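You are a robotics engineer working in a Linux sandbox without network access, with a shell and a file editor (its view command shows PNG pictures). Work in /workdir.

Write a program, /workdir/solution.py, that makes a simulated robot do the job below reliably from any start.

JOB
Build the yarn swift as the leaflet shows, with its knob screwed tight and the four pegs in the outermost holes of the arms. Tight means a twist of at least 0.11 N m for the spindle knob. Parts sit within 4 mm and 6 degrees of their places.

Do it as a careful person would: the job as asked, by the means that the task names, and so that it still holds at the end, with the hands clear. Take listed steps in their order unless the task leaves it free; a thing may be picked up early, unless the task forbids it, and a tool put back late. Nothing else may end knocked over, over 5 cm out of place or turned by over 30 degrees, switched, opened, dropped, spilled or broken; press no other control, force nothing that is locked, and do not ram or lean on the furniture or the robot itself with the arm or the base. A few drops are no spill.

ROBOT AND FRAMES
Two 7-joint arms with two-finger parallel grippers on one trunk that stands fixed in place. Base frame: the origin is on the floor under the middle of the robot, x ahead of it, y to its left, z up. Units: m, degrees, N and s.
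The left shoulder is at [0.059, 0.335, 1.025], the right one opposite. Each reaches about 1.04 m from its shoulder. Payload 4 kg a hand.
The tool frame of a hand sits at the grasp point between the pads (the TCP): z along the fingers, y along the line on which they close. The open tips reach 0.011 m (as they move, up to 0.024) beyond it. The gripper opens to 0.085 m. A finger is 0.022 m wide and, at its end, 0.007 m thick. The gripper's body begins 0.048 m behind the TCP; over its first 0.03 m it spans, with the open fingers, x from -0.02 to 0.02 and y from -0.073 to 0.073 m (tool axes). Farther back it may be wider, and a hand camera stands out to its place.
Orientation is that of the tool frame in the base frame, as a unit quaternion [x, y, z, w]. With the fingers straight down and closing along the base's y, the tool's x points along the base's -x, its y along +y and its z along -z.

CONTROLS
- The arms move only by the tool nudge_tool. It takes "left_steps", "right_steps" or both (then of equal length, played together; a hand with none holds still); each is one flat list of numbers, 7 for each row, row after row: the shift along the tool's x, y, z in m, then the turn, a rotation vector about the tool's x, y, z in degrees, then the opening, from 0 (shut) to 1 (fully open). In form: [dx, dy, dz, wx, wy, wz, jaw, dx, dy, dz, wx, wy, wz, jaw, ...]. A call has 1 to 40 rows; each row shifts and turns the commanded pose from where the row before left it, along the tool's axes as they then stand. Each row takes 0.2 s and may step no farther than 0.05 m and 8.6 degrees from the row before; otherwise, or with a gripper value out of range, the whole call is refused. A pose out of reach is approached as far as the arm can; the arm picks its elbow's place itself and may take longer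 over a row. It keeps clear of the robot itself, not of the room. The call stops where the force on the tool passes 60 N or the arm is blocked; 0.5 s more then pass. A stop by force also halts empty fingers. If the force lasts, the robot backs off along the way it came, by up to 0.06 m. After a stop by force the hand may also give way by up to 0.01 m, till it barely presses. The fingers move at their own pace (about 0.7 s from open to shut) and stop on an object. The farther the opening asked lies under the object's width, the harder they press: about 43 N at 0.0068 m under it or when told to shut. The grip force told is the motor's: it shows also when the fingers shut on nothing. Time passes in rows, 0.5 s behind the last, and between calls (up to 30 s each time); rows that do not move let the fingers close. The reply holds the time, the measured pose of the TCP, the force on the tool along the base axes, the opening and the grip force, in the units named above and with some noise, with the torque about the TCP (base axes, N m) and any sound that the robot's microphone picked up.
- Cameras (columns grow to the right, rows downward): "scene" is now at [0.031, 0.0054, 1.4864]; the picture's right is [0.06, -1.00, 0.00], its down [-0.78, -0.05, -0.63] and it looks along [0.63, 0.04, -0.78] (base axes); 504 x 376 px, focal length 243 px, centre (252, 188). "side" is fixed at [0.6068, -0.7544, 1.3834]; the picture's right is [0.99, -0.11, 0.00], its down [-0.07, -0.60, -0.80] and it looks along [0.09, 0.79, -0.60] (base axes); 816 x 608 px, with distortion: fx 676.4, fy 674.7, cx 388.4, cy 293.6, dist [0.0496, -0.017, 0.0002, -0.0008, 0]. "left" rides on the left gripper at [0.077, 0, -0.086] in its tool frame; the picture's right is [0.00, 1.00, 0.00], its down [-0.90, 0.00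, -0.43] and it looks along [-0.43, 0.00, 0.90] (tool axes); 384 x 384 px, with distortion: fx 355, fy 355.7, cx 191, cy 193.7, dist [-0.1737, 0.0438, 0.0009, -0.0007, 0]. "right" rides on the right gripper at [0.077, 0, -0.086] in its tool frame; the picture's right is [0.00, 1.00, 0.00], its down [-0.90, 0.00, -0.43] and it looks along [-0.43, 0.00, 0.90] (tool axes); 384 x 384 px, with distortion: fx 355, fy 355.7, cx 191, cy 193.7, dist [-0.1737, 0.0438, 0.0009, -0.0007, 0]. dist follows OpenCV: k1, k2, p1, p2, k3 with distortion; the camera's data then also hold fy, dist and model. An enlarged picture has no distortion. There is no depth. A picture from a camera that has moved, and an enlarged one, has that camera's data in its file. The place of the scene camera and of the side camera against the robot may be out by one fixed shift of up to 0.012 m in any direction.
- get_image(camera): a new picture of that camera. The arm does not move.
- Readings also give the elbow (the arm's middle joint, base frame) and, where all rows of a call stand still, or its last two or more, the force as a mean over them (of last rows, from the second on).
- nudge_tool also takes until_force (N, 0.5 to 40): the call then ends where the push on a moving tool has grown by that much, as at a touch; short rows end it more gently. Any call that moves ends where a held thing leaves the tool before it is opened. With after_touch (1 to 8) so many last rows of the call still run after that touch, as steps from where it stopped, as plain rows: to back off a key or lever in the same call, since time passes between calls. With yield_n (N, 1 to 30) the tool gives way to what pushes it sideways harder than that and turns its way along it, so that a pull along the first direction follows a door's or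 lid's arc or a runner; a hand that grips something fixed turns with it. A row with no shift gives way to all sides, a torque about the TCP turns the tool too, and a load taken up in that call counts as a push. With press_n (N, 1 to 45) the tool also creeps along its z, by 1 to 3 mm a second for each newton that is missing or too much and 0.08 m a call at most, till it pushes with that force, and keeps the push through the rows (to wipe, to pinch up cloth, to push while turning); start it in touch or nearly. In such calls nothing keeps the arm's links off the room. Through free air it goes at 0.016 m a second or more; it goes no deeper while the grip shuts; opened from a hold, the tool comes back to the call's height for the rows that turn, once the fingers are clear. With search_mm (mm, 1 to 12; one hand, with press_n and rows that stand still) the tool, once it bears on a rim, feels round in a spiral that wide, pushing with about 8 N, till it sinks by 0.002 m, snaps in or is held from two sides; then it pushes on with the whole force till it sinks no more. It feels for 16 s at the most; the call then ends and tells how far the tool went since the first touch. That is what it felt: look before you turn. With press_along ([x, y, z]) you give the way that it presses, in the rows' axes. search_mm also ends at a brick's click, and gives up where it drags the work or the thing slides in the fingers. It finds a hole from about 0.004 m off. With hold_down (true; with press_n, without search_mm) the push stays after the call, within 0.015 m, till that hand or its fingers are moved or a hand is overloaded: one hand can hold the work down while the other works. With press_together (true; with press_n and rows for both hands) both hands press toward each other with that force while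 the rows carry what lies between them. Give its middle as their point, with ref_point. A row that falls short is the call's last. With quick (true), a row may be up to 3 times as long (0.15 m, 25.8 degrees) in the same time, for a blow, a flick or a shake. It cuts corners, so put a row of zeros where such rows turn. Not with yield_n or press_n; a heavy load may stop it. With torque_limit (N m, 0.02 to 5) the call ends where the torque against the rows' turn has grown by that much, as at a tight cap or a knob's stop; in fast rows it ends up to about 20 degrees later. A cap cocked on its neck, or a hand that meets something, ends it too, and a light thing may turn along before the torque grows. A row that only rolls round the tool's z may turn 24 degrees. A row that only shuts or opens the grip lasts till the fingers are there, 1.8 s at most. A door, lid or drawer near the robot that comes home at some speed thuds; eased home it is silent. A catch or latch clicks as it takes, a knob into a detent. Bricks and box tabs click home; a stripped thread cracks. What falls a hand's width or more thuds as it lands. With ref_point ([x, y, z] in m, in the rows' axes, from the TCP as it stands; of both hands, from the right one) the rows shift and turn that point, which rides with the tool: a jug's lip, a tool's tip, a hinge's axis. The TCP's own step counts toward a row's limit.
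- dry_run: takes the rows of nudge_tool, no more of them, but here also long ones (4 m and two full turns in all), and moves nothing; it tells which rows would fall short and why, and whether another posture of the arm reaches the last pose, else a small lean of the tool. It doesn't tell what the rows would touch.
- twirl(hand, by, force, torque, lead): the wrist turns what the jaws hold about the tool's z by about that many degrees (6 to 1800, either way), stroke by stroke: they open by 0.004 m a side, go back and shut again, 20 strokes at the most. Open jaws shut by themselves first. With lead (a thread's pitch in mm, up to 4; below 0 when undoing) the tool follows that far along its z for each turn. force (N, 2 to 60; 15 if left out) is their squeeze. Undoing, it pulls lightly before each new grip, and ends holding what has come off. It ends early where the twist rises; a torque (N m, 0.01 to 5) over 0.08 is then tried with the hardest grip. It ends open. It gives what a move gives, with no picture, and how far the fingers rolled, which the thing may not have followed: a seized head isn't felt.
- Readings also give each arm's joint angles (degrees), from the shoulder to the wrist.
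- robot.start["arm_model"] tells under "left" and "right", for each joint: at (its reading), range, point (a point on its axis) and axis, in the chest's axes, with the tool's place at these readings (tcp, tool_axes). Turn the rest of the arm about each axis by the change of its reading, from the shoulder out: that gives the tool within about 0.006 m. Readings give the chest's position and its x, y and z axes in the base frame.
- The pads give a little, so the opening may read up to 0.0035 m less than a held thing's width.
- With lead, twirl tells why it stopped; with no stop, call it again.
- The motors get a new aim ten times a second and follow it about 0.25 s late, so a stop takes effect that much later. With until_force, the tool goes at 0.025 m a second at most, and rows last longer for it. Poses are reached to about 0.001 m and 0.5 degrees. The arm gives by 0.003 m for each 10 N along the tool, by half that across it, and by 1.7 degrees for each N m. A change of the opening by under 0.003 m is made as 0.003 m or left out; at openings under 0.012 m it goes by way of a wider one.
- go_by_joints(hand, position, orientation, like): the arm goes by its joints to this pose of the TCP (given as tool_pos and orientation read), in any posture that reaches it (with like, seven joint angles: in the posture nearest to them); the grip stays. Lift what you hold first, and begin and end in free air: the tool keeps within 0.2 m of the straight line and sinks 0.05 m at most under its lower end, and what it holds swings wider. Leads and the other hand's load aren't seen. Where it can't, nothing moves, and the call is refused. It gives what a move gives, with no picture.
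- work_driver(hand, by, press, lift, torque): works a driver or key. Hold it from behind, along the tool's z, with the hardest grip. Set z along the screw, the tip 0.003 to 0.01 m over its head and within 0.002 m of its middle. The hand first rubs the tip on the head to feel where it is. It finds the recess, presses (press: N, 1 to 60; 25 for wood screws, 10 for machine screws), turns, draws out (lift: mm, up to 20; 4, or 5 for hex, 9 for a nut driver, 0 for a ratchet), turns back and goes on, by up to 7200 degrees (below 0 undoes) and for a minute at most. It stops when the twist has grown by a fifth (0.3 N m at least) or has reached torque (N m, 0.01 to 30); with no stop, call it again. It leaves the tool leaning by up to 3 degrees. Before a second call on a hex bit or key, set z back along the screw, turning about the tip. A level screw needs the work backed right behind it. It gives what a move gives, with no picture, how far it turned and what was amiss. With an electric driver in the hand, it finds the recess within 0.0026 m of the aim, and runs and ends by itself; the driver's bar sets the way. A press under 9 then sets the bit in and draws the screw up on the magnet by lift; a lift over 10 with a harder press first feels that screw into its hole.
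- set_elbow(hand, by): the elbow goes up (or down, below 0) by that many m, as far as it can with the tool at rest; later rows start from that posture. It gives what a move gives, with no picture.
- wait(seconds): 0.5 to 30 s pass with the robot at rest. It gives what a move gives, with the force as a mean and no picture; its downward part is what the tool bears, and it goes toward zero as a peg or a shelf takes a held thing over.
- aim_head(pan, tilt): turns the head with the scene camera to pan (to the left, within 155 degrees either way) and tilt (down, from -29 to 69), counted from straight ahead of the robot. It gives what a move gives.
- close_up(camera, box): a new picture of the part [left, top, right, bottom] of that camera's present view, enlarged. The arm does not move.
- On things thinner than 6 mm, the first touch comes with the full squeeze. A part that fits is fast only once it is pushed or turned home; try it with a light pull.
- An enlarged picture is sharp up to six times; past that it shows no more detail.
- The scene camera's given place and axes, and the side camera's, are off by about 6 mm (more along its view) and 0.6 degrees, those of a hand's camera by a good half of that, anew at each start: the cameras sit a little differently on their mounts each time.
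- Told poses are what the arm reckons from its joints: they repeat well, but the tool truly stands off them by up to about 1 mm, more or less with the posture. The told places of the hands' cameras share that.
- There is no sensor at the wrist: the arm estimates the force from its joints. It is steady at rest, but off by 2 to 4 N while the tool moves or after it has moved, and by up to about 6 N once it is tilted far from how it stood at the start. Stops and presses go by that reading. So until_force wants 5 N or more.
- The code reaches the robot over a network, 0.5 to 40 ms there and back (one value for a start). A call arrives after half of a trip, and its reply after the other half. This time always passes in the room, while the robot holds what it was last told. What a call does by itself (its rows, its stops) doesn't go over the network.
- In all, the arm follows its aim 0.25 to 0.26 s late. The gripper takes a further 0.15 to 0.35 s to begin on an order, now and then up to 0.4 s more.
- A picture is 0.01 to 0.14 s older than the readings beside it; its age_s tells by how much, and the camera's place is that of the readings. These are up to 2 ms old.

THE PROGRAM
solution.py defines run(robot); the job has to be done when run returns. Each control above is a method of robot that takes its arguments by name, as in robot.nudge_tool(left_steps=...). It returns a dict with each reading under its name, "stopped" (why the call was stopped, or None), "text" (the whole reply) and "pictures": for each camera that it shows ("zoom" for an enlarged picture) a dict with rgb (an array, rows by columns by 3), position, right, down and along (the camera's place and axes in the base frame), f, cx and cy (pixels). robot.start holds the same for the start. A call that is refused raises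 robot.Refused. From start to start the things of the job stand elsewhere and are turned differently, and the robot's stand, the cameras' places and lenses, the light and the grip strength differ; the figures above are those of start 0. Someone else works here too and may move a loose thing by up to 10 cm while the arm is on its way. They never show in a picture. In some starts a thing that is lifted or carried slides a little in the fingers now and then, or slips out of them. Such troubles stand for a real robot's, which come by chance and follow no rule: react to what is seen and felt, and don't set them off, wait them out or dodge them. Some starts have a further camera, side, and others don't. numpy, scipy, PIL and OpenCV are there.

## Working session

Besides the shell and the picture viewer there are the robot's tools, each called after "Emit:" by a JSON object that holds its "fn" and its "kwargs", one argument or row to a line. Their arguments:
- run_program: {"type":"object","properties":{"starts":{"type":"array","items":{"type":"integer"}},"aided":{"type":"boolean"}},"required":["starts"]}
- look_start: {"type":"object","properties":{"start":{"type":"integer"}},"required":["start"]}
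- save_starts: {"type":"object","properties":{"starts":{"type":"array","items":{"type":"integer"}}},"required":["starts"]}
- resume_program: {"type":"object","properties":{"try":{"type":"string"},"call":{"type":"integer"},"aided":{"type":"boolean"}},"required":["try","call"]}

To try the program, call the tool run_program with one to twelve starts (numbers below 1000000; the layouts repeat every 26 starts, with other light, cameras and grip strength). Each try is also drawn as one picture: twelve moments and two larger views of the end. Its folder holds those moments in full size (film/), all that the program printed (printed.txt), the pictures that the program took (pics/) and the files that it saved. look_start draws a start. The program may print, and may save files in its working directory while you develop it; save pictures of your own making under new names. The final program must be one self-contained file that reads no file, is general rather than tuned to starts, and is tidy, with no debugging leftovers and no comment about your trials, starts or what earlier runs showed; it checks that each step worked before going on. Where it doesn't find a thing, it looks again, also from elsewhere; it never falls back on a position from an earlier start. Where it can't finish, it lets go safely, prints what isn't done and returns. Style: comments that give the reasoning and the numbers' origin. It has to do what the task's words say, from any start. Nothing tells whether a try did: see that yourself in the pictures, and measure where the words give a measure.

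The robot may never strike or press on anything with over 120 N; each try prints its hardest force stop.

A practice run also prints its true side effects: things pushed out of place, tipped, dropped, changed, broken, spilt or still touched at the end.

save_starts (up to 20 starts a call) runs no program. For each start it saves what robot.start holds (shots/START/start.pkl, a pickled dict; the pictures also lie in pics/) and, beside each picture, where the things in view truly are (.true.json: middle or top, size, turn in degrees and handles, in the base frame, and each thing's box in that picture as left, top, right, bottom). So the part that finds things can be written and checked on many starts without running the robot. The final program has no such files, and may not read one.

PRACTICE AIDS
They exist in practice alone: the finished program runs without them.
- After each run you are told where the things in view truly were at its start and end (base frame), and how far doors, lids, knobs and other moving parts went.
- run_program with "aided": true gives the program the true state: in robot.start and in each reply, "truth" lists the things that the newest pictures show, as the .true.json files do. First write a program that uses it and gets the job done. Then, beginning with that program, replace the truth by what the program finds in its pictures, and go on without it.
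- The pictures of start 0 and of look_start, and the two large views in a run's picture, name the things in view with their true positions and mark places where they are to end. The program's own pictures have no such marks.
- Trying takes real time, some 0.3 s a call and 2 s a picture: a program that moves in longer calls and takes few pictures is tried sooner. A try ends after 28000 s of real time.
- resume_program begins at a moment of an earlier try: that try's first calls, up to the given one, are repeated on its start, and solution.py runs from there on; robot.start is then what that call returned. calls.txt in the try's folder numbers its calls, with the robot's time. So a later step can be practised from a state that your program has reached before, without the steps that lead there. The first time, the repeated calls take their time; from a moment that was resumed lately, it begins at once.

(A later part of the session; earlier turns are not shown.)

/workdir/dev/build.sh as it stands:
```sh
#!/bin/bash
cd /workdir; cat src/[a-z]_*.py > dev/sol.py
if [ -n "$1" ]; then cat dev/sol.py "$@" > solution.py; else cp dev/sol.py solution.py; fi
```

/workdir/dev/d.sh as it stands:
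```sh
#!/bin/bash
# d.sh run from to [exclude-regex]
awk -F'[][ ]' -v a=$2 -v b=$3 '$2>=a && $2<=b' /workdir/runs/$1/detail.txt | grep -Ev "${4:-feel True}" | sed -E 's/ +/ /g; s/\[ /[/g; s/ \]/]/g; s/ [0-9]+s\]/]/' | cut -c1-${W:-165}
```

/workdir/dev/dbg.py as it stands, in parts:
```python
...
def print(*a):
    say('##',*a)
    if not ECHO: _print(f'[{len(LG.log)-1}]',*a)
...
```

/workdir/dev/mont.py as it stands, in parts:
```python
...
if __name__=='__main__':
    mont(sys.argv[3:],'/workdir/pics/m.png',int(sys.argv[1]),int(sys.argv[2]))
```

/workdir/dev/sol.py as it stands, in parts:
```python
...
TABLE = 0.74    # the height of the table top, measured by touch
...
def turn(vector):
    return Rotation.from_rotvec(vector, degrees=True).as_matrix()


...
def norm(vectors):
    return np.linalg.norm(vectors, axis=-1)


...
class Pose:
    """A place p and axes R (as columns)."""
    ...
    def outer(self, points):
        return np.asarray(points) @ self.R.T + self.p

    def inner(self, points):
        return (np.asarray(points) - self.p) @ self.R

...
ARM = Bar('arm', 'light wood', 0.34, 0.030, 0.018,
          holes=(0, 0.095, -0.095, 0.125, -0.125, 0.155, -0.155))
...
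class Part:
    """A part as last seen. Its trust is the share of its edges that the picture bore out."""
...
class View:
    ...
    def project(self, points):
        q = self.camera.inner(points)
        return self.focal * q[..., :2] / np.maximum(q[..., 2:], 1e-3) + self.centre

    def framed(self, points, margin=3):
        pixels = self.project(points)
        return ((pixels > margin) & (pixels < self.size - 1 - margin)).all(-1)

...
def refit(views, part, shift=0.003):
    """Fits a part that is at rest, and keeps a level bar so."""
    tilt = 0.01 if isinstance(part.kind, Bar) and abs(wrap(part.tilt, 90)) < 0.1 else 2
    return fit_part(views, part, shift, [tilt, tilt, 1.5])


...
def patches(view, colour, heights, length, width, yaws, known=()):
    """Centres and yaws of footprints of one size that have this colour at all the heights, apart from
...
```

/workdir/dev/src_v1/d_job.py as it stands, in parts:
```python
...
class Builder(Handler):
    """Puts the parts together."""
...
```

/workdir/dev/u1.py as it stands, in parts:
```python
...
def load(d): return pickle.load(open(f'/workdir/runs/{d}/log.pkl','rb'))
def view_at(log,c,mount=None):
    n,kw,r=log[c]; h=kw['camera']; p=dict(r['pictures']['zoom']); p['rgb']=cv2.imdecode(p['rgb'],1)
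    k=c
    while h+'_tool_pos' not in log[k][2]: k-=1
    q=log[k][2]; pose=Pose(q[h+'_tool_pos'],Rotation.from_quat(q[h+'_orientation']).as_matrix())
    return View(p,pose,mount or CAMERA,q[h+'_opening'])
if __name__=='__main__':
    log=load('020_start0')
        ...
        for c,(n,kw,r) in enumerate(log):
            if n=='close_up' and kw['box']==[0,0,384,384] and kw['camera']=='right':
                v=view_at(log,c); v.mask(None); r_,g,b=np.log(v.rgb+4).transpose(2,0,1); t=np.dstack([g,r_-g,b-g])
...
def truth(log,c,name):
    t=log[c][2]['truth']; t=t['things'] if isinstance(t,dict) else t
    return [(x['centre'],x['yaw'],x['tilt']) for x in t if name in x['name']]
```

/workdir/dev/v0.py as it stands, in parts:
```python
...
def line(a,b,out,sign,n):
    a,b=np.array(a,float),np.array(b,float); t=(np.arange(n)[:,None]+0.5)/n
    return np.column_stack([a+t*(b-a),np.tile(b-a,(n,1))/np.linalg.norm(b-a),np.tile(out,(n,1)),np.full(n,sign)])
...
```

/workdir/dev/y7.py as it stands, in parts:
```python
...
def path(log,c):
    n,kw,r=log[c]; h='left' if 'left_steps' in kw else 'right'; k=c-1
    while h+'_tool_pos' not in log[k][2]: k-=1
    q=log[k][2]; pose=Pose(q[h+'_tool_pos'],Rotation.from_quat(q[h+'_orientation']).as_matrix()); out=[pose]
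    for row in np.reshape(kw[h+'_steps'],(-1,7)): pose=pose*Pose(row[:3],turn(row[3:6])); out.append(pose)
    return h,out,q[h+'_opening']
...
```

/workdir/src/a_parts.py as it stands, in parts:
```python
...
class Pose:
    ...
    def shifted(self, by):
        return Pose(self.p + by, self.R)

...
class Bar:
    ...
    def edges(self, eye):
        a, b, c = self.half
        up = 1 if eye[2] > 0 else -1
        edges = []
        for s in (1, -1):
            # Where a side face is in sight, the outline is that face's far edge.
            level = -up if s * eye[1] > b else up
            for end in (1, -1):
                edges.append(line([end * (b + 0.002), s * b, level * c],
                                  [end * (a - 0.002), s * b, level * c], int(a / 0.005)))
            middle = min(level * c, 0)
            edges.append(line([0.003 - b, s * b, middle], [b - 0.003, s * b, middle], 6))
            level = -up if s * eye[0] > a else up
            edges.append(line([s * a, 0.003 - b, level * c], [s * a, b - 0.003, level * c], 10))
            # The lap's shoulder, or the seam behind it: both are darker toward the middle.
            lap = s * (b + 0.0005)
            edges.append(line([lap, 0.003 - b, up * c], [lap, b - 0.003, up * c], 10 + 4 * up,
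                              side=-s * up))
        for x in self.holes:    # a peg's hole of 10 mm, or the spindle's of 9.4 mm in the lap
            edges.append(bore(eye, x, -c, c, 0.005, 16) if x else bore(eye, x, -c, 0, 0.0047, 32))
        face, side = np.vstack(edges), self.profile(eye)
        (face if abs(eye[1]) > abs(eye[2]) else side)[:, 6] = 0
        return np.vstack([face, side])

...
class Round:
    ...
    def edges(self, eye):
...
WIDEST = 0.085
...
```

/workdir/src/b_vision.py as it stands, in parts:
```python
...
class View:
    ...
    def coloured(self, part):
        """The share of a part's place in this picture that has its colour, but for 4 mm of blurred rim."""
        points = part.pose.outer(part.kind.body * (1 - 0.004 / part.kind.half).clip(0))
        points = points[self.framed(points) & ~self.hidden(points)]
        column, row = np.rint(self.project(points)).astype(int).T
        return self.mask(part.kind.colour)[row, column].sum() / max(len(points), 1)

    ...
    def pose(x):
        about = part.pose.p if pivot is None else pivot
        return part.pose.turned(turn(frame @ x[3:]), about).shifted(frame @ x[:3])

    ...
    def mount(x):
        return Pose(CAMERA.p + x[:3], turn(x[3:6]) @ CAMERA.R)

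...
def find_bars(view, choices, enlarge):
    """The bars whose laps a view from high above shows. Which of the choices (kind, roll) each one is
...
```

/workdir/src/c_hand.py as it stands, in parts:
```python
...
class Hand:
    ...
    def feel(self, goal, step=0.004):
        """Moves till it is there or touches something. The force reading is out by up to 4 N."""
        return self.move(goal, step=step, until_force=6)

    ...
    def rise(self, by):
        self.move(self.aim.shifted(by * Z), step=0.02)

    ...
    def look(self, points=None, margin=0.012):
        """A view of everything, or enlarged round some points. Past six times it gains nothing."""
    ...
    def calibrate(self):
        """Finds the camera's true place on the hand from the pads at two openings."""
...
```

View /workdir/runs/067_start106/film.png

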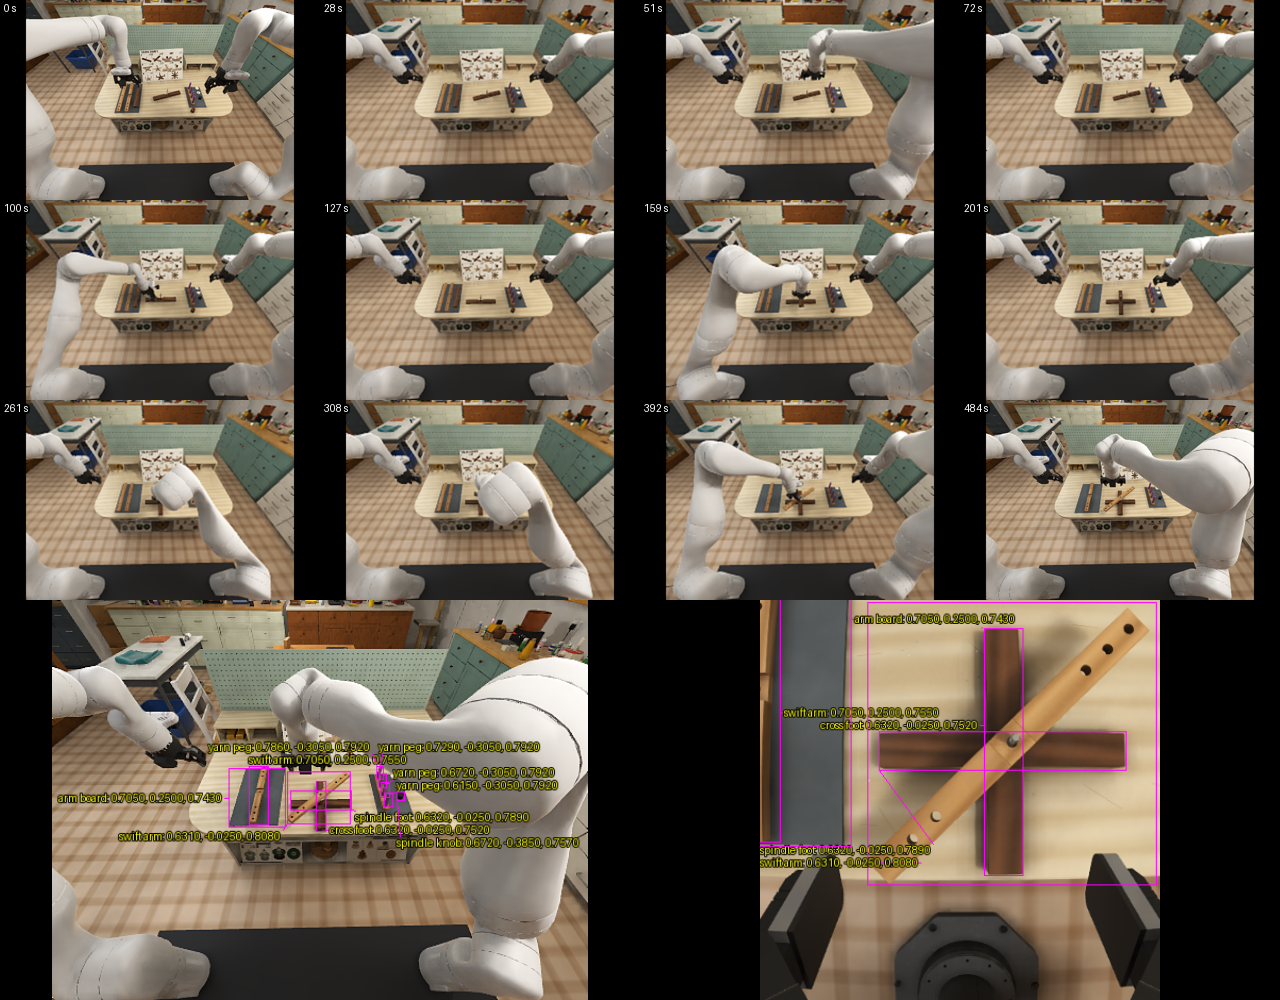

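View /workdir/runs/067_start100/film.png

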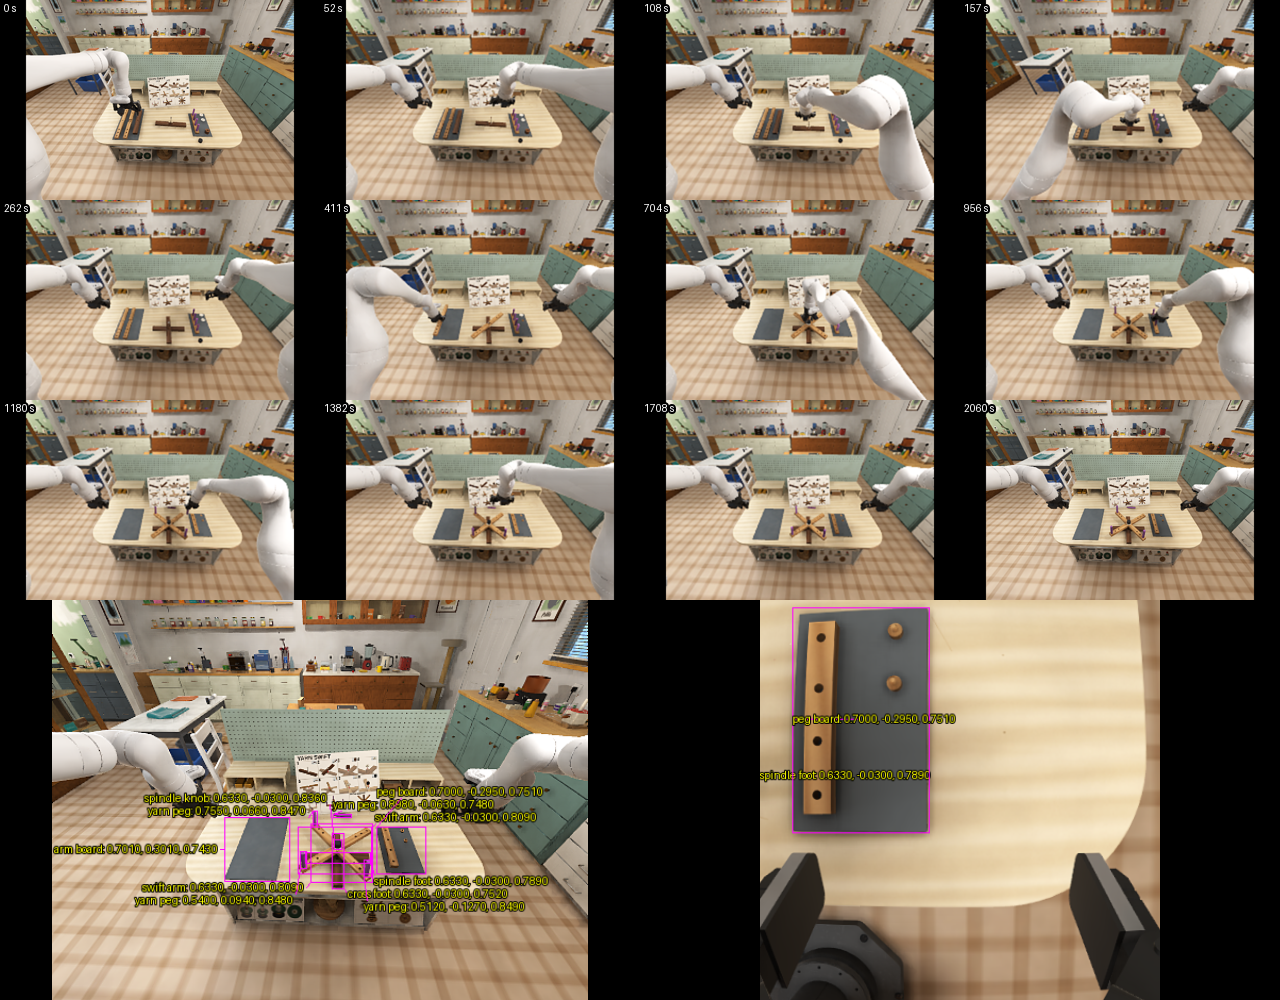

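View /workdir/runs/067_start101/film.png

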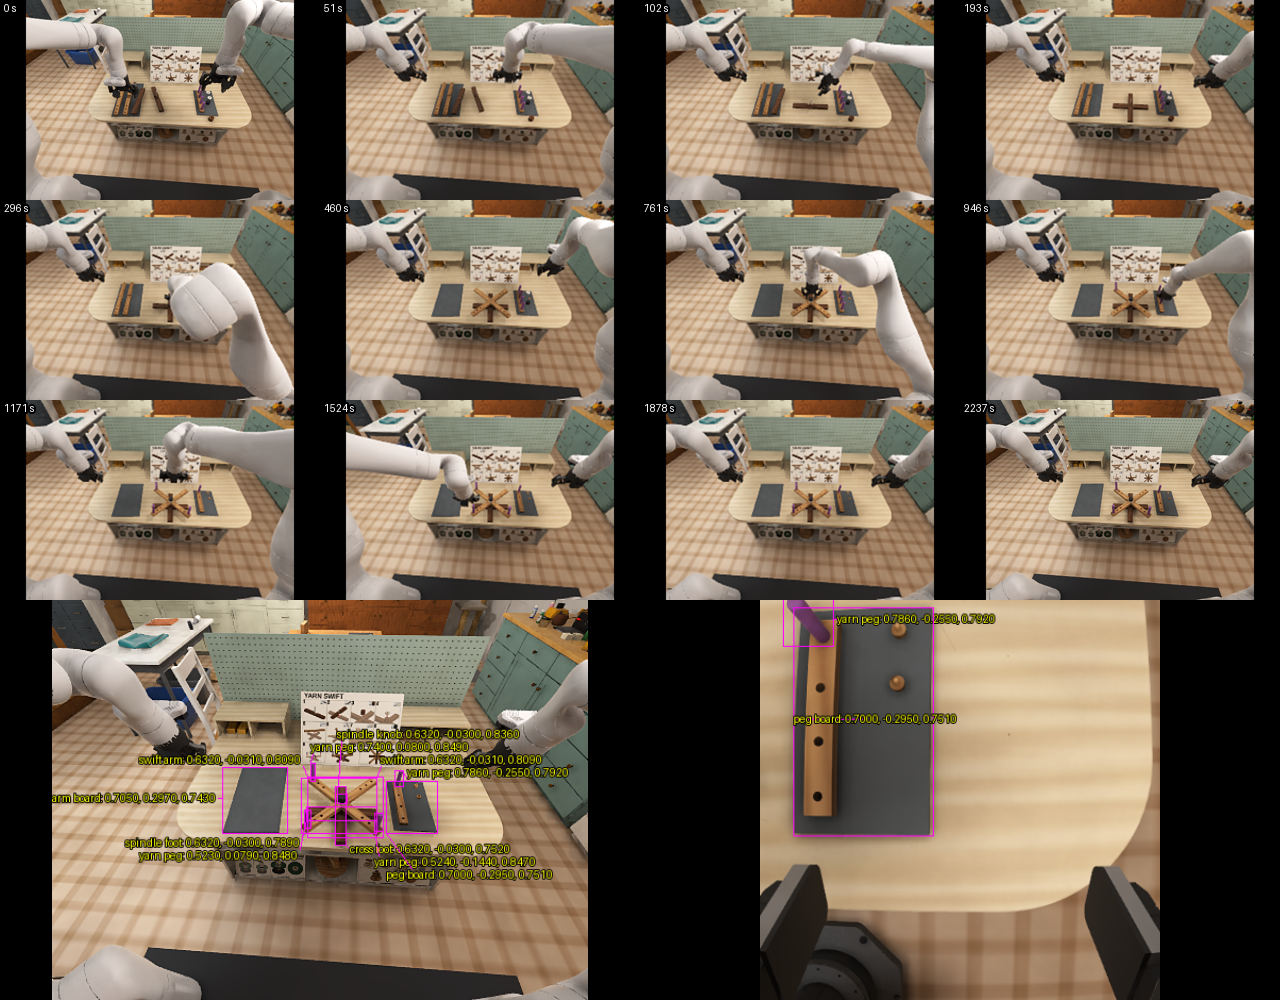

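```bash
cd /workdir && cat > dev/e16.py <<'EOF'
import sys; sys.path.insert(0,'dev'); from ed import *
sub(A,'''            lap = s * (b + 0.0005)
            edges.append(line([lap, 0.003 - b, up * c], [lap, b - 0.003, up * c], 10 + 4 * up,
                              side=-s * up))
''','''            lap = [[s * (b + 0.0005), y, up * c] for y in (0.003 - b, b - 0.003)]
            edges += [line(*lap, 6, side=-s * up), line(*lap, 8, up > 0, -s * up)]
''')
EOF
python3 dev/e16.py && dev/build.sh dev/dbg.py && ls runs/*/log.pkl | wc -l && du -sh runs && ls -la runs/*/log.pkl | awk '{print $5/1e6, $9}' | tail -50 | tr '\n' ' '
```

```text
33
1.2G	runs
26.2563 runs/013_start1/log.pkl 24.9212 runs/013_start11/log.pkl 23.1411 runs/013_start15/log.pkl 24.9219 runs/013_start18/log.pkl 24.9218 runs/013_start2/log.pkl 23.5879 runs/013_start21/log.pkl 24.9213 runs/013_start5/log.pkl 23.5853 runs/013_start6/log.pkl 24.922 runs/013_start8/log.pkl 25.8106 runs/013_start9/log.pkl 32.929 runs/015_start0/log.pkl 35.3736 runs/016_start0/log.pkl 35.0564 runs/017_start0/log.pkl 18.4227 runs/018_start0/log.pkl 40.562 runs/019_start0/log.pkl 40.629 runs/020_start6/log.pkl 28.1255 runs/020_start9/log.pkl 32.4229 runs/024_start6/log.pkl 17.7306 runs/026_start18/log.pkl 35.0925 runs/027_start18/log.pkl 18.4359 runs/029_start18/log.pkl 5.3116 runs/030_start18/log.pkl 7.86936 runs/031_start18/log.pkl 35.4033 runs/037_start2/log.pkl 40.7312 runs/038_start0/log.pkl 40.5995 runs/038_start2/log.pkl 35.49 runs/038_start8/log.pkl 24.9262 runs/039_start0/log.pkl 21.2955 runs/040_start0/log.pkl 25.1884 runs/041_start0/log.pkl 13.9914 runs/042_start0/log.pkl 39.6569 runs/045_start52/log.pkl 12.7005 runs/054_start70/log.pkl 
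```

Emit:
{"fn": "run_program", "kwargs": {
  "starts": [106,101],
  "aided": true
}}

```text
start 106: the program ran to its end; ended at 1376 s after 902 calls; force stops 0; side effects: none; picture: runs/068_start106/film.png
truly, at the start (base frame, m): spindle foot middle [0.707, -0.089, 0.789], turned 108.0 degrees; cross foot middle [0.705, 0.182, 0.758], turned 0.0 degrees; spindle spacer middle [0.538, -0.291, 0.755], turned -19.0 degrees; nylon washer middle [0.735, -0.385, 0.757], turned -90.0 degrees; nylon washer middle [0.795, -0.385, 0.757], turned -90.0 degrees; swift arm middle [0.705, 0.25, 0.755], turned 0.0 degrees; swift arm middle [0.705, 0.316, 0.755], turned 0.0 degrees; yarn peg middle [0.615, -0.305, 0.792], turned -90.0 degrees; yarn peg middle [0.672, -0.305, 0.792], turned -90.0 degrees; yarn peg middle [0.729, -0.305, 0.792], turned -90.0 degrees; yarn peg middle [0.786, -0.305, 0.792], turned -90.0 degrees; spindle knob middle [0.672, -0.385, 0.757], turned 0.0 degrees; arm board middle [0.705, 0.25, 0.743], turned -90.0 degrees; peg board middle [0.7, -0.345, 0.751], turned -90.0 degrees
truly, at the end (base frame, m): spindle foot middle [0.634, -0.027, 0.789], turned 91.0 degrees; cross foot middle [0.634, -0.026, 0.752], turned 0.0 degrees; spindle spacer middle [0.634, -0.027, 0.779], turned -15.0 degrees; nylon washer middle [0.634, -0.027, 0.797], turned -105.0 degrees; nylon washer middle [0.635, -0.027, 0.821], turned -111.0 degrees; swift arm middle [0.635, -0.027, 0.809], turned -47.0 degrees; swift arm middle [0.635, -0.027, 0.809], turned 44.0 degrees; yarn peg middle [0.524, -0.135, 0.849], turned -31.0 degrees; yarn peg middle [0.53, 0.088, 0.848], turned 133.0 degrees; yarn peg middle [0.747, 0.082, 0.847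], turned 57.0 degrees; yarn peg middle [0.74, -0.14, 0.848], turned -45.0 degrees; spindle knob middle [0.634, -0.027, 0.836], turned -14.0 degrees; peg board middle [0.7, -0.345, 0.751], turned -90.0 degrees; arm board middle [0.705, 0.25, 0.743], turned -90.0 degrees
[66] spindle foot: it slipped out of the fingers
[901] The swift is built.
calls 903 clock 1376.0 cpu 63

start 101: the program ran to its end; ended at 1234 s after 809 calls; force stops 0; side effects: none; picture: runs/068_start101/film.png
truly, at the start (base frame, m): spindle foot middle [0.708, 0.074, 0.789], turned 20.0 degrees; cross foot middle [0.673, 0.211, 0.758], turned -5.0 degrees; spindle spacer middle [0.543, -0.309, 0.755], turned -6.0 degrees; nylon washer middle [0.735, -0.335, 0.757], turned -90.0 degrees; nylon washer middle [0.795, -0.335, 0.757], turned -90.0 degrees; swift arm middle [0.705, 0.297, 0.755], turned 4.0 degrees; swift arm middle [0.701, 0.363, 0.755], turned 4.0 degrees; yarn peg middle [0.615, -0.255, 0.792], turned -90.0 degrees; yarn peg middle [0.672, -0.255, 0.792], turned -90.0 degrees; yarn peg middle [0.729, -0.255, 0.792], turned -90.0 degrees; yarn peg middle [0.786, -0.255, 0.792], turned -90.0 degrees; spindle knob middle [0.686, -0.314, 0.757], turned 59.0 degrees; arm board middle [0.705, 0.297, 0.743], turned -86.0 degrees; peg board middle [0.7, -0.295, 0.751], turned -90.0 degrees
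truly, at the end (base frame, m): spindle foot middle [0.634, -0.03, 0.789], turned 91.0 degrees; cross foot middle [0.634, -0.03, 0.752], turned 0.0 degrees; spindle spacer middle [0.634, -0.031, 0.779], turned 8.0 degrees; nylon washer middle [0.634, -0.031, 0.797], turned -82.0 degrees; nylon washer middle [0.634, -0.03, 0.821], turned -106.0 degrees; swift arm middle [0.633, -0.03, 0.809], turned -45.0 degrees; swift arm middle [0.633, -0.03, 0.809], turned 47.0 degrees; yarn peg middle [0.527, -0.144, 0.847], turned -31.0 degrees; yarn peg middle [0.524, 0.079, 0.848], turned 135.0 degrees; yarn peg middle [0.74, 0.082, 0.849], turned 58.0 degrees; yarn peg middle [0.743, -0.139, 0.848], turned -45.0 degrees; spindle knob middle [0.634, -0.03, 0.836], turned 17.0 degrees; arm board middle [0.705, 0.297, 0.743], turned -86.0 degrees; peg board middle [0.7, -0.295, 0.751], turned -90.0 degrees
[808] The swift is built.
calls 810 clock 1233.9 cpu 51
```

```bash
cd /workdir && grep -E 'stock|>>>>' runs/068_start106/detail.txt | sed -E 's/ +/ /g' | cut -c1-190 | head -24; cat > dev/n1.py <<'EOF'
from u1 import *
import sol
def cases(run):
    log=load(run)
    for c,(n,kw,r) in enumerate(log):
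        if n!='close_up' or kw['box']!=[0,0,384,384] or 'truth' not in r: continue
        view=view_at(log,c)
        if view.tool.p[2]<1.02: continue
        zs=[]; k=c+1
        while k<len(log) and log[k][0]=='close_up': zs.append((k,view_at(log,k))); k+=1
        if not zs: continue
        tr=[t for t in truth(log,c,'swift arm') if t[0][2]<0.77]
        if not tr: continue
        for centre,yaw in patches(view,ARM.colour,(TABLE+0.008,TABLE+ARM.height),ARM.length,ARM.width,range(0,180,3)):
            guess=Pose(centre+(TABLE+0.004+ARM.height/2)*Z,turn(yaw*Z)); marks=guess.outer([-0.04*X,0.04*X,0*Z])
            t=min(tr,key=lambda t:norm(t[0]-guess.p))
            if not view.framed(marks,20).all() or norm(t[0]-guess.p)>0.04: continue
            k,lap=min(zs,key=lambda z:norm(z[1].project(marks.mean(0))-z[1].size/2))
            if norm(lap.project(marks.mean(0))-lap.size/2)>60: continue
            yield c,k,view,lap,guess,t
if __name__=='__main__':
  for run in sys.argv[1:]:
    ims=[]
    for c,k,view,lap,guess,t in cases(run):
        fits=[refit([view,lap],Part(ARM,guess*Pose(0*Z,turn(roll*X))),0.004) for roll in(0,180)]
        q=[refit([lap],b,0.001).trust for b in fits]
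        print(run,c,k,t[0],t[2],'up/down',np.array(q),np.array([b.trust for b in fits]),'WRONG'*((q[1]>q[0])!=(t[2]>90)),'eye',guess.inner(view.camera.p)*1000)
        im=lap.rgb[...,::-1].astype(np.uint8).copy(); im=cv2.resize(im,(256,256)); cv2.putText(im,f'{k} {t[2]}',(4,18),0,.6,(0,0,255),2); ims.append(im)
    ims+=[ims[0]*0]*(-len(ims)%6); cv2.imwrite('/workdir/pics/m.png',np.vstack([np.hstack(ims[i:i+6]) for i in range(0,len(ims),6)]))
EOF
cp dev/sol.py /tmp/sol_chk.py; python3 dev/n1.py 068_start101 068_start106
```

```text
[0 0s] >>>> step 0 first look resume at 0
[21 33s] stock arm704,249 armv704,315
[27 39s] stock crov704,183 arm704,251 armv704,318 spa703,-81(0.56)
[36 53s] stock spi707,-89 crov704,183 arm704,251 armv704,318 peg677,-334/90(0.68) peg741,-333/90(0.63) peg611,-328/90(0.58) peg804,-330/90(0.56)
[41 60s] stock spi707,-89 crov704,183 arm704,251 armv704,318 spa536,-291 was733,-385 was793,-385 kno671,-385 peg727,-305 peg670,-304 peg613,-305 peg784,-305
[41 60s] >>>> step 1 spindle foot resume at 40
[47 67s] stock spi707,-89 crov704,183 arm704,251 armv704,318 spa536,-291 was733,-385 was793,-385 kno671,-385 peg727,-305 peg670,-304 peg613,-305 peg784,-305
[77 114s] stock spi707,-86 arm704,251 armv704,318 spa536,-291 was733,-385 was793,-385 kno671,-385 peg727,-305 peg670,-304 peg613,-305 peg784,-305
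[83 120s] stock spi708,-86 arm704,251 armv704,318 spa536,-291 was733,-385 was793,-385 kno671,-385 peg727,-305 peg670,-304 peg613,-305 peg784,-305
[121 177s] >>>> step 2 cross foot resume at 119
[129 187s] stock armv704,316 arm704,250 spa536,-291 was733,-385 was793,-385 kno671,-385 peg727,-305 peg670,-304 peg613,-305 peg784,-305
[136 193s] stock crov704,183 arm704,251 armv704,318 spa536,-291 was733,-385 was793,-385 kno671,-385 peg727,-305 peg670,-304 peg613,-305 peg784,-305
[146 207s] stock crov704,183 arm704,251 armv704,318 spa536,-291 was733,-385 was793,-385 kno671,-385 peg727,-305 peg670,-304 peg613,-305 peg784,-305
[151 214s] stock crov704,183 arm704,251 armv704,318 spa535,-291 was733,-385 was793,-384 kno670,-386 peg784,-305 peg670,-304 peg728,-305 peg613,-305
[162 226s] stock crov704,183(0.73) arm704,251 armv704,318 spa535,-291 was733,-385 was793,-384 kno670,-386 peg784,-305 peg670,-304 peg728,-305 peg613,-305
[208 310s] >>>> step 3 spacer resume at 206
[212 314s] stock arm704,251 armv704,318 spa536,-291 was792,-384 was732,-384 kno672,-386 peg784,-305 peg729,-305 peg671,-305 peg614,-305
[252 364s] >>>> step 4 washer resume at 250
[257 371s] stock arm704,251 armv704,318 was733,-385 was793,-385 kno669,-385 peg728,-304 peg670,-304 peg785,-304 peg611,-304
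[296 419s] >>>> step 5 arm resume at 294
[304 430s] stock arm703,250 armv703,317 was793,-385 kno669,-385 peg728,-304 peg670,-304 peg785,-304 peg611,-304
[348 489s] >>>> step 6 arm resume at 346
[355 500s] stock armv703,316 was793,-385 kno669,-385 peg728,-304 peg670,-304 peg785,-304 peg611,-304
[405 571s] >>>> step 7 washer resume at 403Traceback (most recent call last):
  File "/workdir/dev/n1.py", line 27, in <module>
    print(run,c,k,t[0],t[2],'up/down',np.array(q),np.array([b.trust for b in fits]),'WRONG'*((q[1]>q[0])!=(t[2]>90)),'eye',guess.inner(view.camera.p)*1000)
                                                                                    ~~~~~~~^^~~~~~~~~~~~~~~~~~~~~~~~
TypeError: can't multiply sequence by non-int of type 'numpy.bool'
```

View /workdir/pics/m.png

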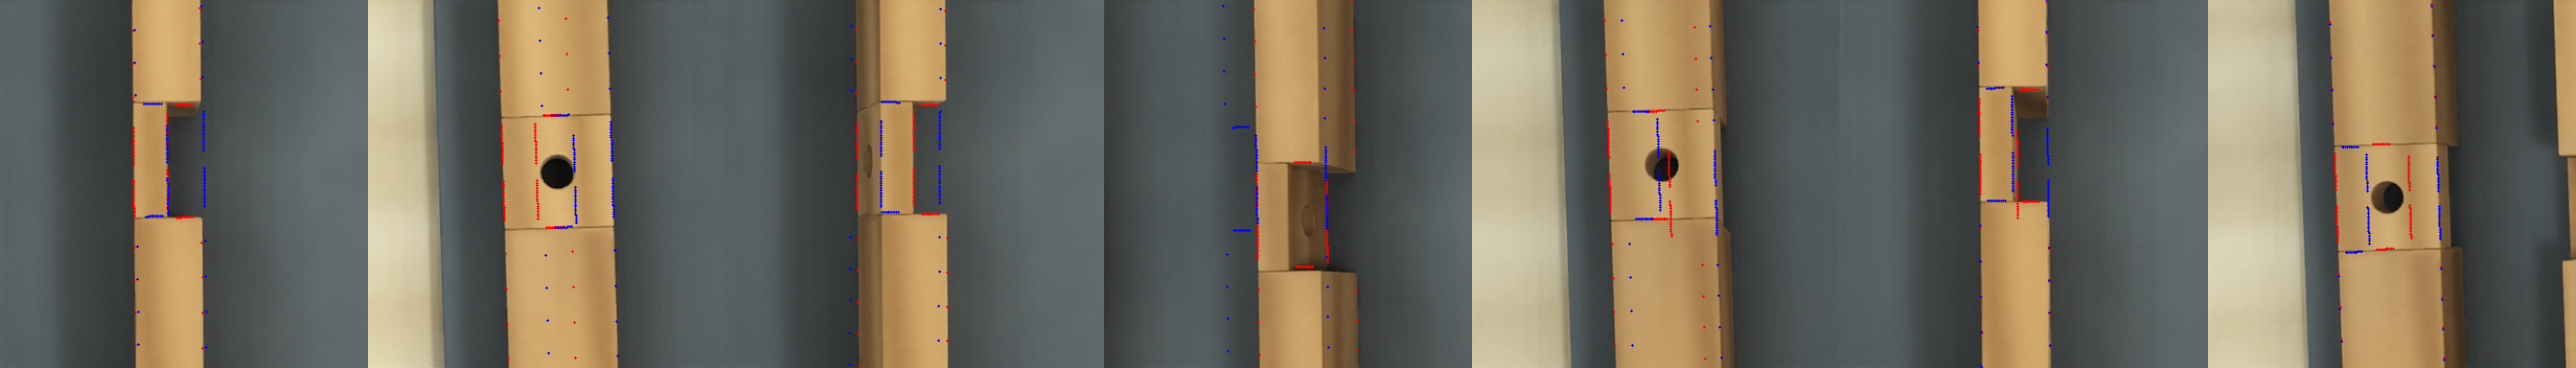

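```bash
cd /workdir && sed -i "s/'WRONG'\*((q\[1\]>q\[0\])!=(t\[2\]>90))/'WRONG'*int((q[1]>q[0])!=(t[2]>90))/" dev/n1.py && python3 dev/n1.py 068_start101 068_start106; awk '{print $1,$2,$4}' runs/067_start106/calls.txt | sed -n 236,275p | tr '\n' ';'
```

```text
068_start101 19 21 [0.701, 0.363, 0.755] 180 up/down [0.7  0.97] [0.8  0.92]  eye [-60.    21.   387.89]
068_start101 19 20 [0.705, 0.297, 0.755] 0 up/down [1.   0.65] [0.93 0.8 ]  eye [-60.    90.   387.89]
068_start101 84 87 [0.705, 0.297, 0.755] 0 up/down [0.98 0.66] [0.96 0.8 ]  eye [ -54.   -171.    387.39]
068_start101 225 226 [0.705, 0.297, 0.755] 0 up/down [0.97 0.61] [0.91 0.77]  eye [ -0.   -90.   387.76]
068_start101 225 227 [0.701, 0.363, 0.755] 180 up/down [0.75 0.88] [0.62 0.85]  eye [   0.   -156.    387.76]
068_start101 277 278 [0.701, 0.363, 0.755] 180 up/down [0.65 0.92] [0.69 0.87]  eye [ -3.   -90.   387.62]
068_start106 19 20 [0.705, 0.316, 0.755] 180 up/down [0.59 0.98] [0.54 0.79]  eye [-63.    66.   387.46]
068_start106 19 21 [0.705, 0.25, 0.755] 0 up/down [0.98 0.67] [0.84 0.7 ]  eye [-63.   135.   387.46]
068_start106 24 26 [0.705, 0.25, 0.755] 0 up/down [0.97 0.69] [0.88 0.78]  eye [ -63.   -135.    387.86]
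068_start106 127 128 [0.705, 0.316, 0.755] 180 up/down [0.53 0.91] [0.6  0.73]  eye [-54.    45.   387.26]
068_start106 127 129 [0.705, 0.25, 0.755] 0 up/down [0.97 0.68] [0.81 0.71]  eye [-54.   114.   387.26]
068_start106 132 135 [0.705, 0.25, 0.755] 0 up/down [0.99 0.68] [0.9  0.79]  eye [ -54.   -135.    387.26]
068_start106 159 162 [0.705, 0.25, 0.755] 0 up/down [0.97 0.68] [0.87 0.72]  eye [  -9.   -162.    387.46]
068_start106 302 303 [0.705, 0.25, 0.755] 0 up/down [0.9  0.64] [0.8  0.73]  eye [ -9.   -93.   386.92]
068_start106 302 304 [0.705, 0.316, 0.755] 180 up/down [0.48 0.83] [0.55 0.75]  eye [  -9.   -162.    386.92]
068_start106 354 355 [0.705, 0.316, 0.755] 180 up/down [0.59 0.87] [0.57 0.73]  eye [  3.   -93.   387.52]
236 335.0 close_up;237 335.4 close_up;238 335.7 close_up;239 336.1 dry_run;240 337.3 nudge_tool;241 338.0 go_by_joints;242 341.1 nudge_tool;243 341.1 close_up;244 342.2 nudge_tool;245 343.0 go_by_joints;246 345.1 nudge_tool;247 345.1 close_up;248 345.3 dry_run;249 346.6 nudge_tool;250 348.6 nudge_tool;251 351.3 nudge_tool;252 351.3 close_up;253 353.1 nudge_tool;254 354.6 nudge_tool;255 354.7 close_up;256 360.4 nudge_tool;257 361.5 nudge_tool;258 362.3 go_by_joints;259 364.4 nudge_tool;260 364.4 close_up;261 364.4 close_up;262 367.1 nudge_tool;263 367.1 close_up;264 367.1 close_up;265 368.6 nudge_tool;266 369.7 nudge_tool;267 371.8 nudge_tool;268 371.8 close_up;269 373.9 nudge_tool;270 373.9 close_up;271 392.4 nudge_tool;272 392.4 close_up;273 393.6 nudge_tool;274 395.1 nudge_tool;275 397.0 nudge_tool;
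```

View /workdir/pics/m.png

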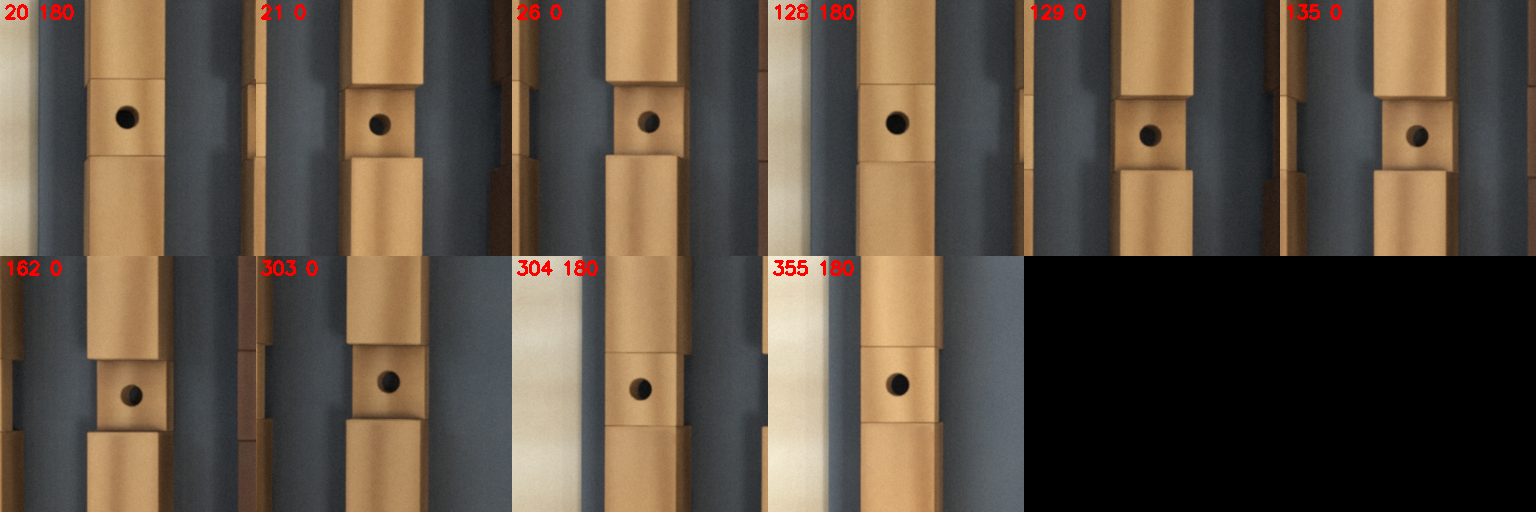

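```bash
cd /workdir && sed -n 228,240p runs/067_start106/calls.txt | tr '\n' ';'; echo; awk '$2>1040 && $2<1260 {sub("nudge_tool","n",$4); sub("close_up","C",$4); sub("go_by_joints","j",$4); sub("dry_run","d",$4); printf "%s:%s:%s ", $1,$2,$4}' runs/067_start101/calls.txt; echo; echo; awk '$2>1040 && $2<1260 {sub("nudge_tool","n",$4); sub("close_up","C",$4); sub("go_by_joints","j",$4); sub("dry_run","d",$4); printf "%s:%s:%s ", $1,$2,$4}' runs/068_start101/calls.txt; echo; dev/d.sh 068_start101 660 810 'feel True|rocked|hold'
```

```text
228 324.7 s nudge_tool;229 324.8 s close_up;230 324.9 s close_up;231 329.4 s nudge_tool;232 330.5 s nudge_tool;233 331.2 s go_by_joints;234 333.7 s nudge_tool;235 335.0 s nudge_tool;236 335.0 s close_up;237 335.4 s close_up;238 335.7 s close_up;239 336.1 s dry_run;240 337.3 s nudge_tool;
645:1040.5:n 646:1041.2:j 647:1043.3:n 648:1043.3:C 649:1043.7:d 650:1045.2:n 651:1047.1:n 652:1050.7:n 653:1050.7:C 654:1052.0:n 655:1053.6:n 656:1053.6:C 657:1055.4:n 658:1058.3:n 659:1060.6:n 660:1060.7:C 661:1060.7:C 662:1063.0:n 663:1063.1:C 664:1063.1:C 665:1064.6:n 666:1065.7:n 667:1065.7:C 668:1067.5:n 669:1067.5:C 670:1068.9:n 671:1068.9:C 672:1070.3:n 673:1070.3:C 674:1071.8:n 675:1071.9:C 676:1073.2:n 677:1073.3:C 678:1074.4:n 679:1075.9:n 680:1079.3:n 681:1079.3:C 682:1081.4:n 683:1081.4:C 684:1081.5:C 685:1085.4:n 686:1085.4:d 687:1086.5:n 688:1087.3:j 689:1091.2:n 690:1091.2:C 691:1092.3:n 692:1093.1:j 693:1095.2:n 694:1095.2:C 695:1095.4:d 696:1096.6:n 697:1098.6:n 698:1102.1:n 699:1102.1:C 700:1103.5:n 701:1112.0:n 702:1117.3:n 703:1118.7:n 704:1120.2:n 705:1121.7:n 706:1122.5:j 707:1127.4:n 708:1128.6:n 709:1129.3:j 710:1133.3:n 711:1134.6:n 712:1134.6:C 713:1136.8:n 714:1137.5:j 715:1140.6:n 716:1141.3:n 717:1141.4:C 718:1141.6:C 719:1142.0:d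 720:1143.1:n 721:1143.8:j 722:1147.0:n 723:1147.0:C 724:1148.1:n 725:1148.8:j 726:1151.0:n 727:1151.0:C 728:1151.2:d 729:1153.0:n 730:1154.9:n 731:1156.6:n 732:1158.2:n 733:1158.9:j 734:1160.8:n 735:1163.5:n 736:1165.1:n 737:1165.1:C 738:1166.5:n 739:1167.3:j 740:1170.4:n 741:1171.1:n 742:1171.1:C 743:1173.3:n 744:1174.0:j 745:1176.7:n 746:1176.7:C 747:1177.9:n 748:1178.6:j 749:1180.7:n 750:1180.8:C 751:1180.8:C 752:1184.5:n 753:1185.7:n 754:1186.4:j 755:1190.2:n 756:1190.2:C 757:1191.3:n 758:1192.1:j 759:1194.2:n 760:1194.2:C 761:1194.3:C 762:1197.6:n 763:1197.7:C 764:1198.8:n 765:1199.6:j 766:1201.7:n 767:1201.7:C 768:1201.8:C 769:1206.2:n 770:1207.3:n 771:1208.0:j 772:1212.0:n 773:1212.0:C 774:1213.1:n 775:1213.9:j 776:1216.0:n 777:1216.0:C 778:1216.1:C 779:1219.5:n 780:1220.2:n 781:1220.3:C 782:1220.5:C 783:1222.0:n 784:1222.8:j 785:1225.9:n 786:1226.6:n 787:1226.6:C 788:1228.7:n 789:1229.4:j 790:1232.2:n 791:1232.2:C 792:1233.3:n 793:1234.1:j 794:1236.2:n 795:1236.2:C 796:1236.3:C 797:1240.0:n 798:1241.2:n 799:1242.0:j 800:1245.7:n 801:1245.7:C 802:1246.8:n 803:1247.6:j 804:1249.8:n 805:1249.8:C 806:1249.8:C 807:1253.1:n 808:1253.2:C 809:1254.3:n 810:1255.1:j 811:1257.2:n 812:1257.2:C 813:1257.3:C 

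652:1040.2:n 653:1040.2:C 654:1041.3:n 655:1042.9:n 656:1042.9:C 657:1044.7:n 658:1047.6:n 659:1049.9:n 660:1049.9:C 661:1050.0:C 662:1052.3:n 663:1052.4:C 664:1052.4:C 665:1053.9:n 666:1055.0:n 667:1055.0:C 668:1055.0:C 669:1056.8:n 670:1056.8:C 671:1058.4:n 672:1058.5:C 673:1060.0:n 674:1060.1:C 675:1061.6:n 676:1061.7:C 677:1063.0:n 678:1063.1:C 679:1064.4:n 680:1064.5:C 681:1064.5:C 682:1065.7:n 683:1067.2:n 684:1070.5:n 685:1070.5:C 686:1072.7:n 687:1072.7:C 688:1072.8:C 689:1076.7:n 690:1076.7:d 691:1077.8:n 692:1078.5:j 693:1082.5:n 694:1082.5:C 695:1083.6:n 696:1084.4:j 697:1086.5:n 698:1086.5:C 699:1086.7:d 700:1087.6:n 701:1089.5:n 702:1093.1:n 703:1093.1:C 704:1094.5:n 705:1103.0:n 706:1108.1:n 707:1109.4:n 708:1110.9:n 709:1112.5:n 710:1113.2:j 711:1118.2:n 712:1119.3:n 713:1120.1:j 714:1124.0:n 715:1125.5:n 716:1125.5:C 717:1127.6:n 718:1128.4:j 719:1131.5:n 720:1132.2:n 721:1132.2:C 722:1132.5:C 723:1132.8:d 724:1133.9:n 725:1134.6:j 726:1137.7:n 727:1137.8:C 728:1138.9:n 729:1139.6:j 730:1141.8:n 731:1141.8:C 732:1142.0:d 733:1144.0:n 734:1145.9:n 735:1149.6:n 736:1149.6:C 737:1151.0:n 738:1152.3:n 739:1152.3:C 740:1154.1:n 741:1157.0:n 742:1159.4:n 743:1159.4:C 744:1159.4:C 745:1161.8:n 746:1161.8:C 747:1161.8:C 748:1163.3:n 749:1164.4:n 750:1164.5:C 751:1164.5:C 752:1166.3:n 753:1166.3:C 754:1167.7:n 755:1167.7:C 756:1169.1:n 757:1169.1:C 758:1170.7:n 759:1170.7:C 760:1172.1:n 761:1172.1:C 762:1172.2:C 763:1173.3:n 764:1174.8:n 765:1178.1:n 766:1178.2:C 767:1180.3:n 768:1180.3:C 769:1180.4:C 770:1183.6:n 771:1184.9:n 772:1184.9:C 773:1187.2:n 774:1188.0:j 775:1190.7:n 776:1190.7:C 777:1191.8:n 778:1192.6:j 779:1194.7:n 780:1194.7:C 781:1194.8:C 782:1198.6:n 783:1199.7:n 784:1200.5:j 785:1204.2:n 786:1204.3:C 787:1205.4:n 788:1206.2:j 789:1208.3:n 790:1208.3:C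 791:1208.4:C 792:1211.8:n 793:1211.8:C 794:1212.9:n 795:1213.7:j 796:1215.8:n 797:1215.8:C 798:1215.9:C 799:1220.2:n 800:1221.4:n 801:1222.1:j 802:1226.0:n 803:1226.1:C 804:1227.2:n 805:1228.0:j 806:1230.1:n 807:1230.1:C 808:1230.2:C 809:1233.9:n 
[664] target arm [633.1 -30.1 810.3] tilt 0.3 q 0.89 yaw 137.2 | err [0.1 -0.1 1.3] tilt 0 yaw -134.0
[667] lined: true peg - hole [-0.36 0.71 5.] tilt 1 | mouth err [0.41 0.25 2.18]
[681] release at [0.746, -0.136, 0.849] 1
[688] inspect peg [746.3 -135. 855.9] tilt 0.3 q 1.00 | err [-0.7 0. -0.3] tilt 0
[688] == confirm peg True
[688] >>>> step 14 peg resume at 686
[690] plan peg [519.7 75.8 855.8] tilt 0.0 q 1.00 | err [0.7 0.8 1.5] tilt 0 ('left', 0, 22, np.float64(0.036), '->', -45, 22)
[699] plan peg [518.6 75.8 854.3] tilt 0.0 q 0.98 | err [-0.4 0.8 0.] tilt 0 ('left', 0, 22, np.float64(0.036), '->', -45, 22)
[708] turned arms 89.3
[716] swift spindle foot [633.6 -29.9 752.] tilt 0.0 q 1.00 yaw 91.4 | err [-0.4 0.1 -0.] tilt 0 yaw 91.0 arm [633.6 -29.9 809.] tilt 0.0 q 1.00 yaw 136.7 | err [0.6
[722] stock peg785,-255
[723] plan peg [785.1 -254.8 799.7] tilt 0.0 q 1.00 | err [-0.9 0.2 0.4] tilt 0 ('right', 0, 22, np.float64(0.036), '->', 45, 22)
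[732] plan peg [785.8 -254.6 799.8] tilt 0.0 q 1.00 | err [-0.2 0.4 0.5] tilt 0 ('right', 0, 22, np.float64(0.036), '->', 45, 22)
[747] target arm [633.4 -30.1 809.3] tilt 0.3 q 0.98 yaw 135.2 | err [0.4 -0.1 0.3] tilt 0 yaw -45.0
[750] lined: true peg - hole [0.4 0.6 4.] tilt 0 | mouth err [0.73 0.23 1.14]
[762] release at [0.743, -0.139, 0.848] 0
[769] inspect peg [742.8 -138.5 855.4] tilt 0.2 q 0.92 | err [-0.2 0.5 0.1] tilt 0
[769] == confirm peg True
[769] >>>> step 15 last look resume at 767
[772] swift spindle foot [633.6 -29.6 752.] tilt 0.0 q 1.00 yaw 91.4 | err [-0.4 0.4 -0.] tilt 0 yaw 91.0 arm [633.6 -29.6 809.] tilt 0.0 q 1.00 yaw 136.6 | err [0.6
[781] inspect peg [526.4 -143.3 854.5] tilt 0.2 q 0.99 | err [-0.6 0.7 0.2] tilt 0
[781] == confirm peg True
[791] inspect peg [523.2 79.7 855.5] tilt 0.1 q 0.97 | err [-0.8 0.7 0.2] tilt 0
[791] == confirm peg True
[798] inspect peg [739.4 82.8 855.5] tilt 0.2 q 1.00 | err [-0.6 0.8 -0.7] tilt 0
[798] == confirm peg True
[808] inspect peg [742.8 -138.6 854.8] tilt 0.1 q 0.99 | err [-0.2 0.4 -0.5] tilt 0
[808] == confirm peg True
[808] ## The swift is built.
```

```bash
cd /workdir && cat > dev/x10.py <<'EOF'

def run(robot):
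    import pickle
    st=dict(pickle.load(open('/workdir/runs/054_start70/log.pkl','rb'))[0][2]); st.update({k:v for k,v in robot.start.items() if k!='pictures'})
    class R:
        start=st; Refused=robot.Refused
        def __getattr__(s,n): return getattr(robot,n)
    b=Builder(R())
    if robot.start['clock']>1000:
        h=b.hands[1]; h.jaw=h.opening/WIDEST
        print(robot.start['text'][:900]); h.look()
        goal=h.aim.shifted((0.818-h.aim.p[2])*Z)
        for k in range(3):
            print(h.feel(goal),h.pose.p,h.stopped); h.look(); h.rise(0.045)
        return
    h=b.hands[0]; print(h.pose.p,h.calibrate(),h.mount.p); out=[]
    for k in range(6):
        v=h.look(); laps=[]
        def enl(p): laps.append(h.look(p)); return laps[-1]
        print([((x.pose.p*1000).round().tolist(),bool(x.flipped),round(float(x.tilt)),round(float(x.trust),2),round(float(v.coloured(x)),2)) for x in find_bars(v,((ARM,0),(ARM,180)),enl)])
        out.append([dict(rgb=w.rgb.astype(np.uint8),f=w.focal,cx=w.centre[0]+.5,cy=w.centre[1]+.5,tool=(w.tool.p,w.tool.R),mount=(h.mount.p,h.mount.R)) for w in [v]+laps])
    pickle.dump(out,open('views.pkl','wb'))
EOF
dev/build.sh dev/x10.py
```

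```text
(no output)
```

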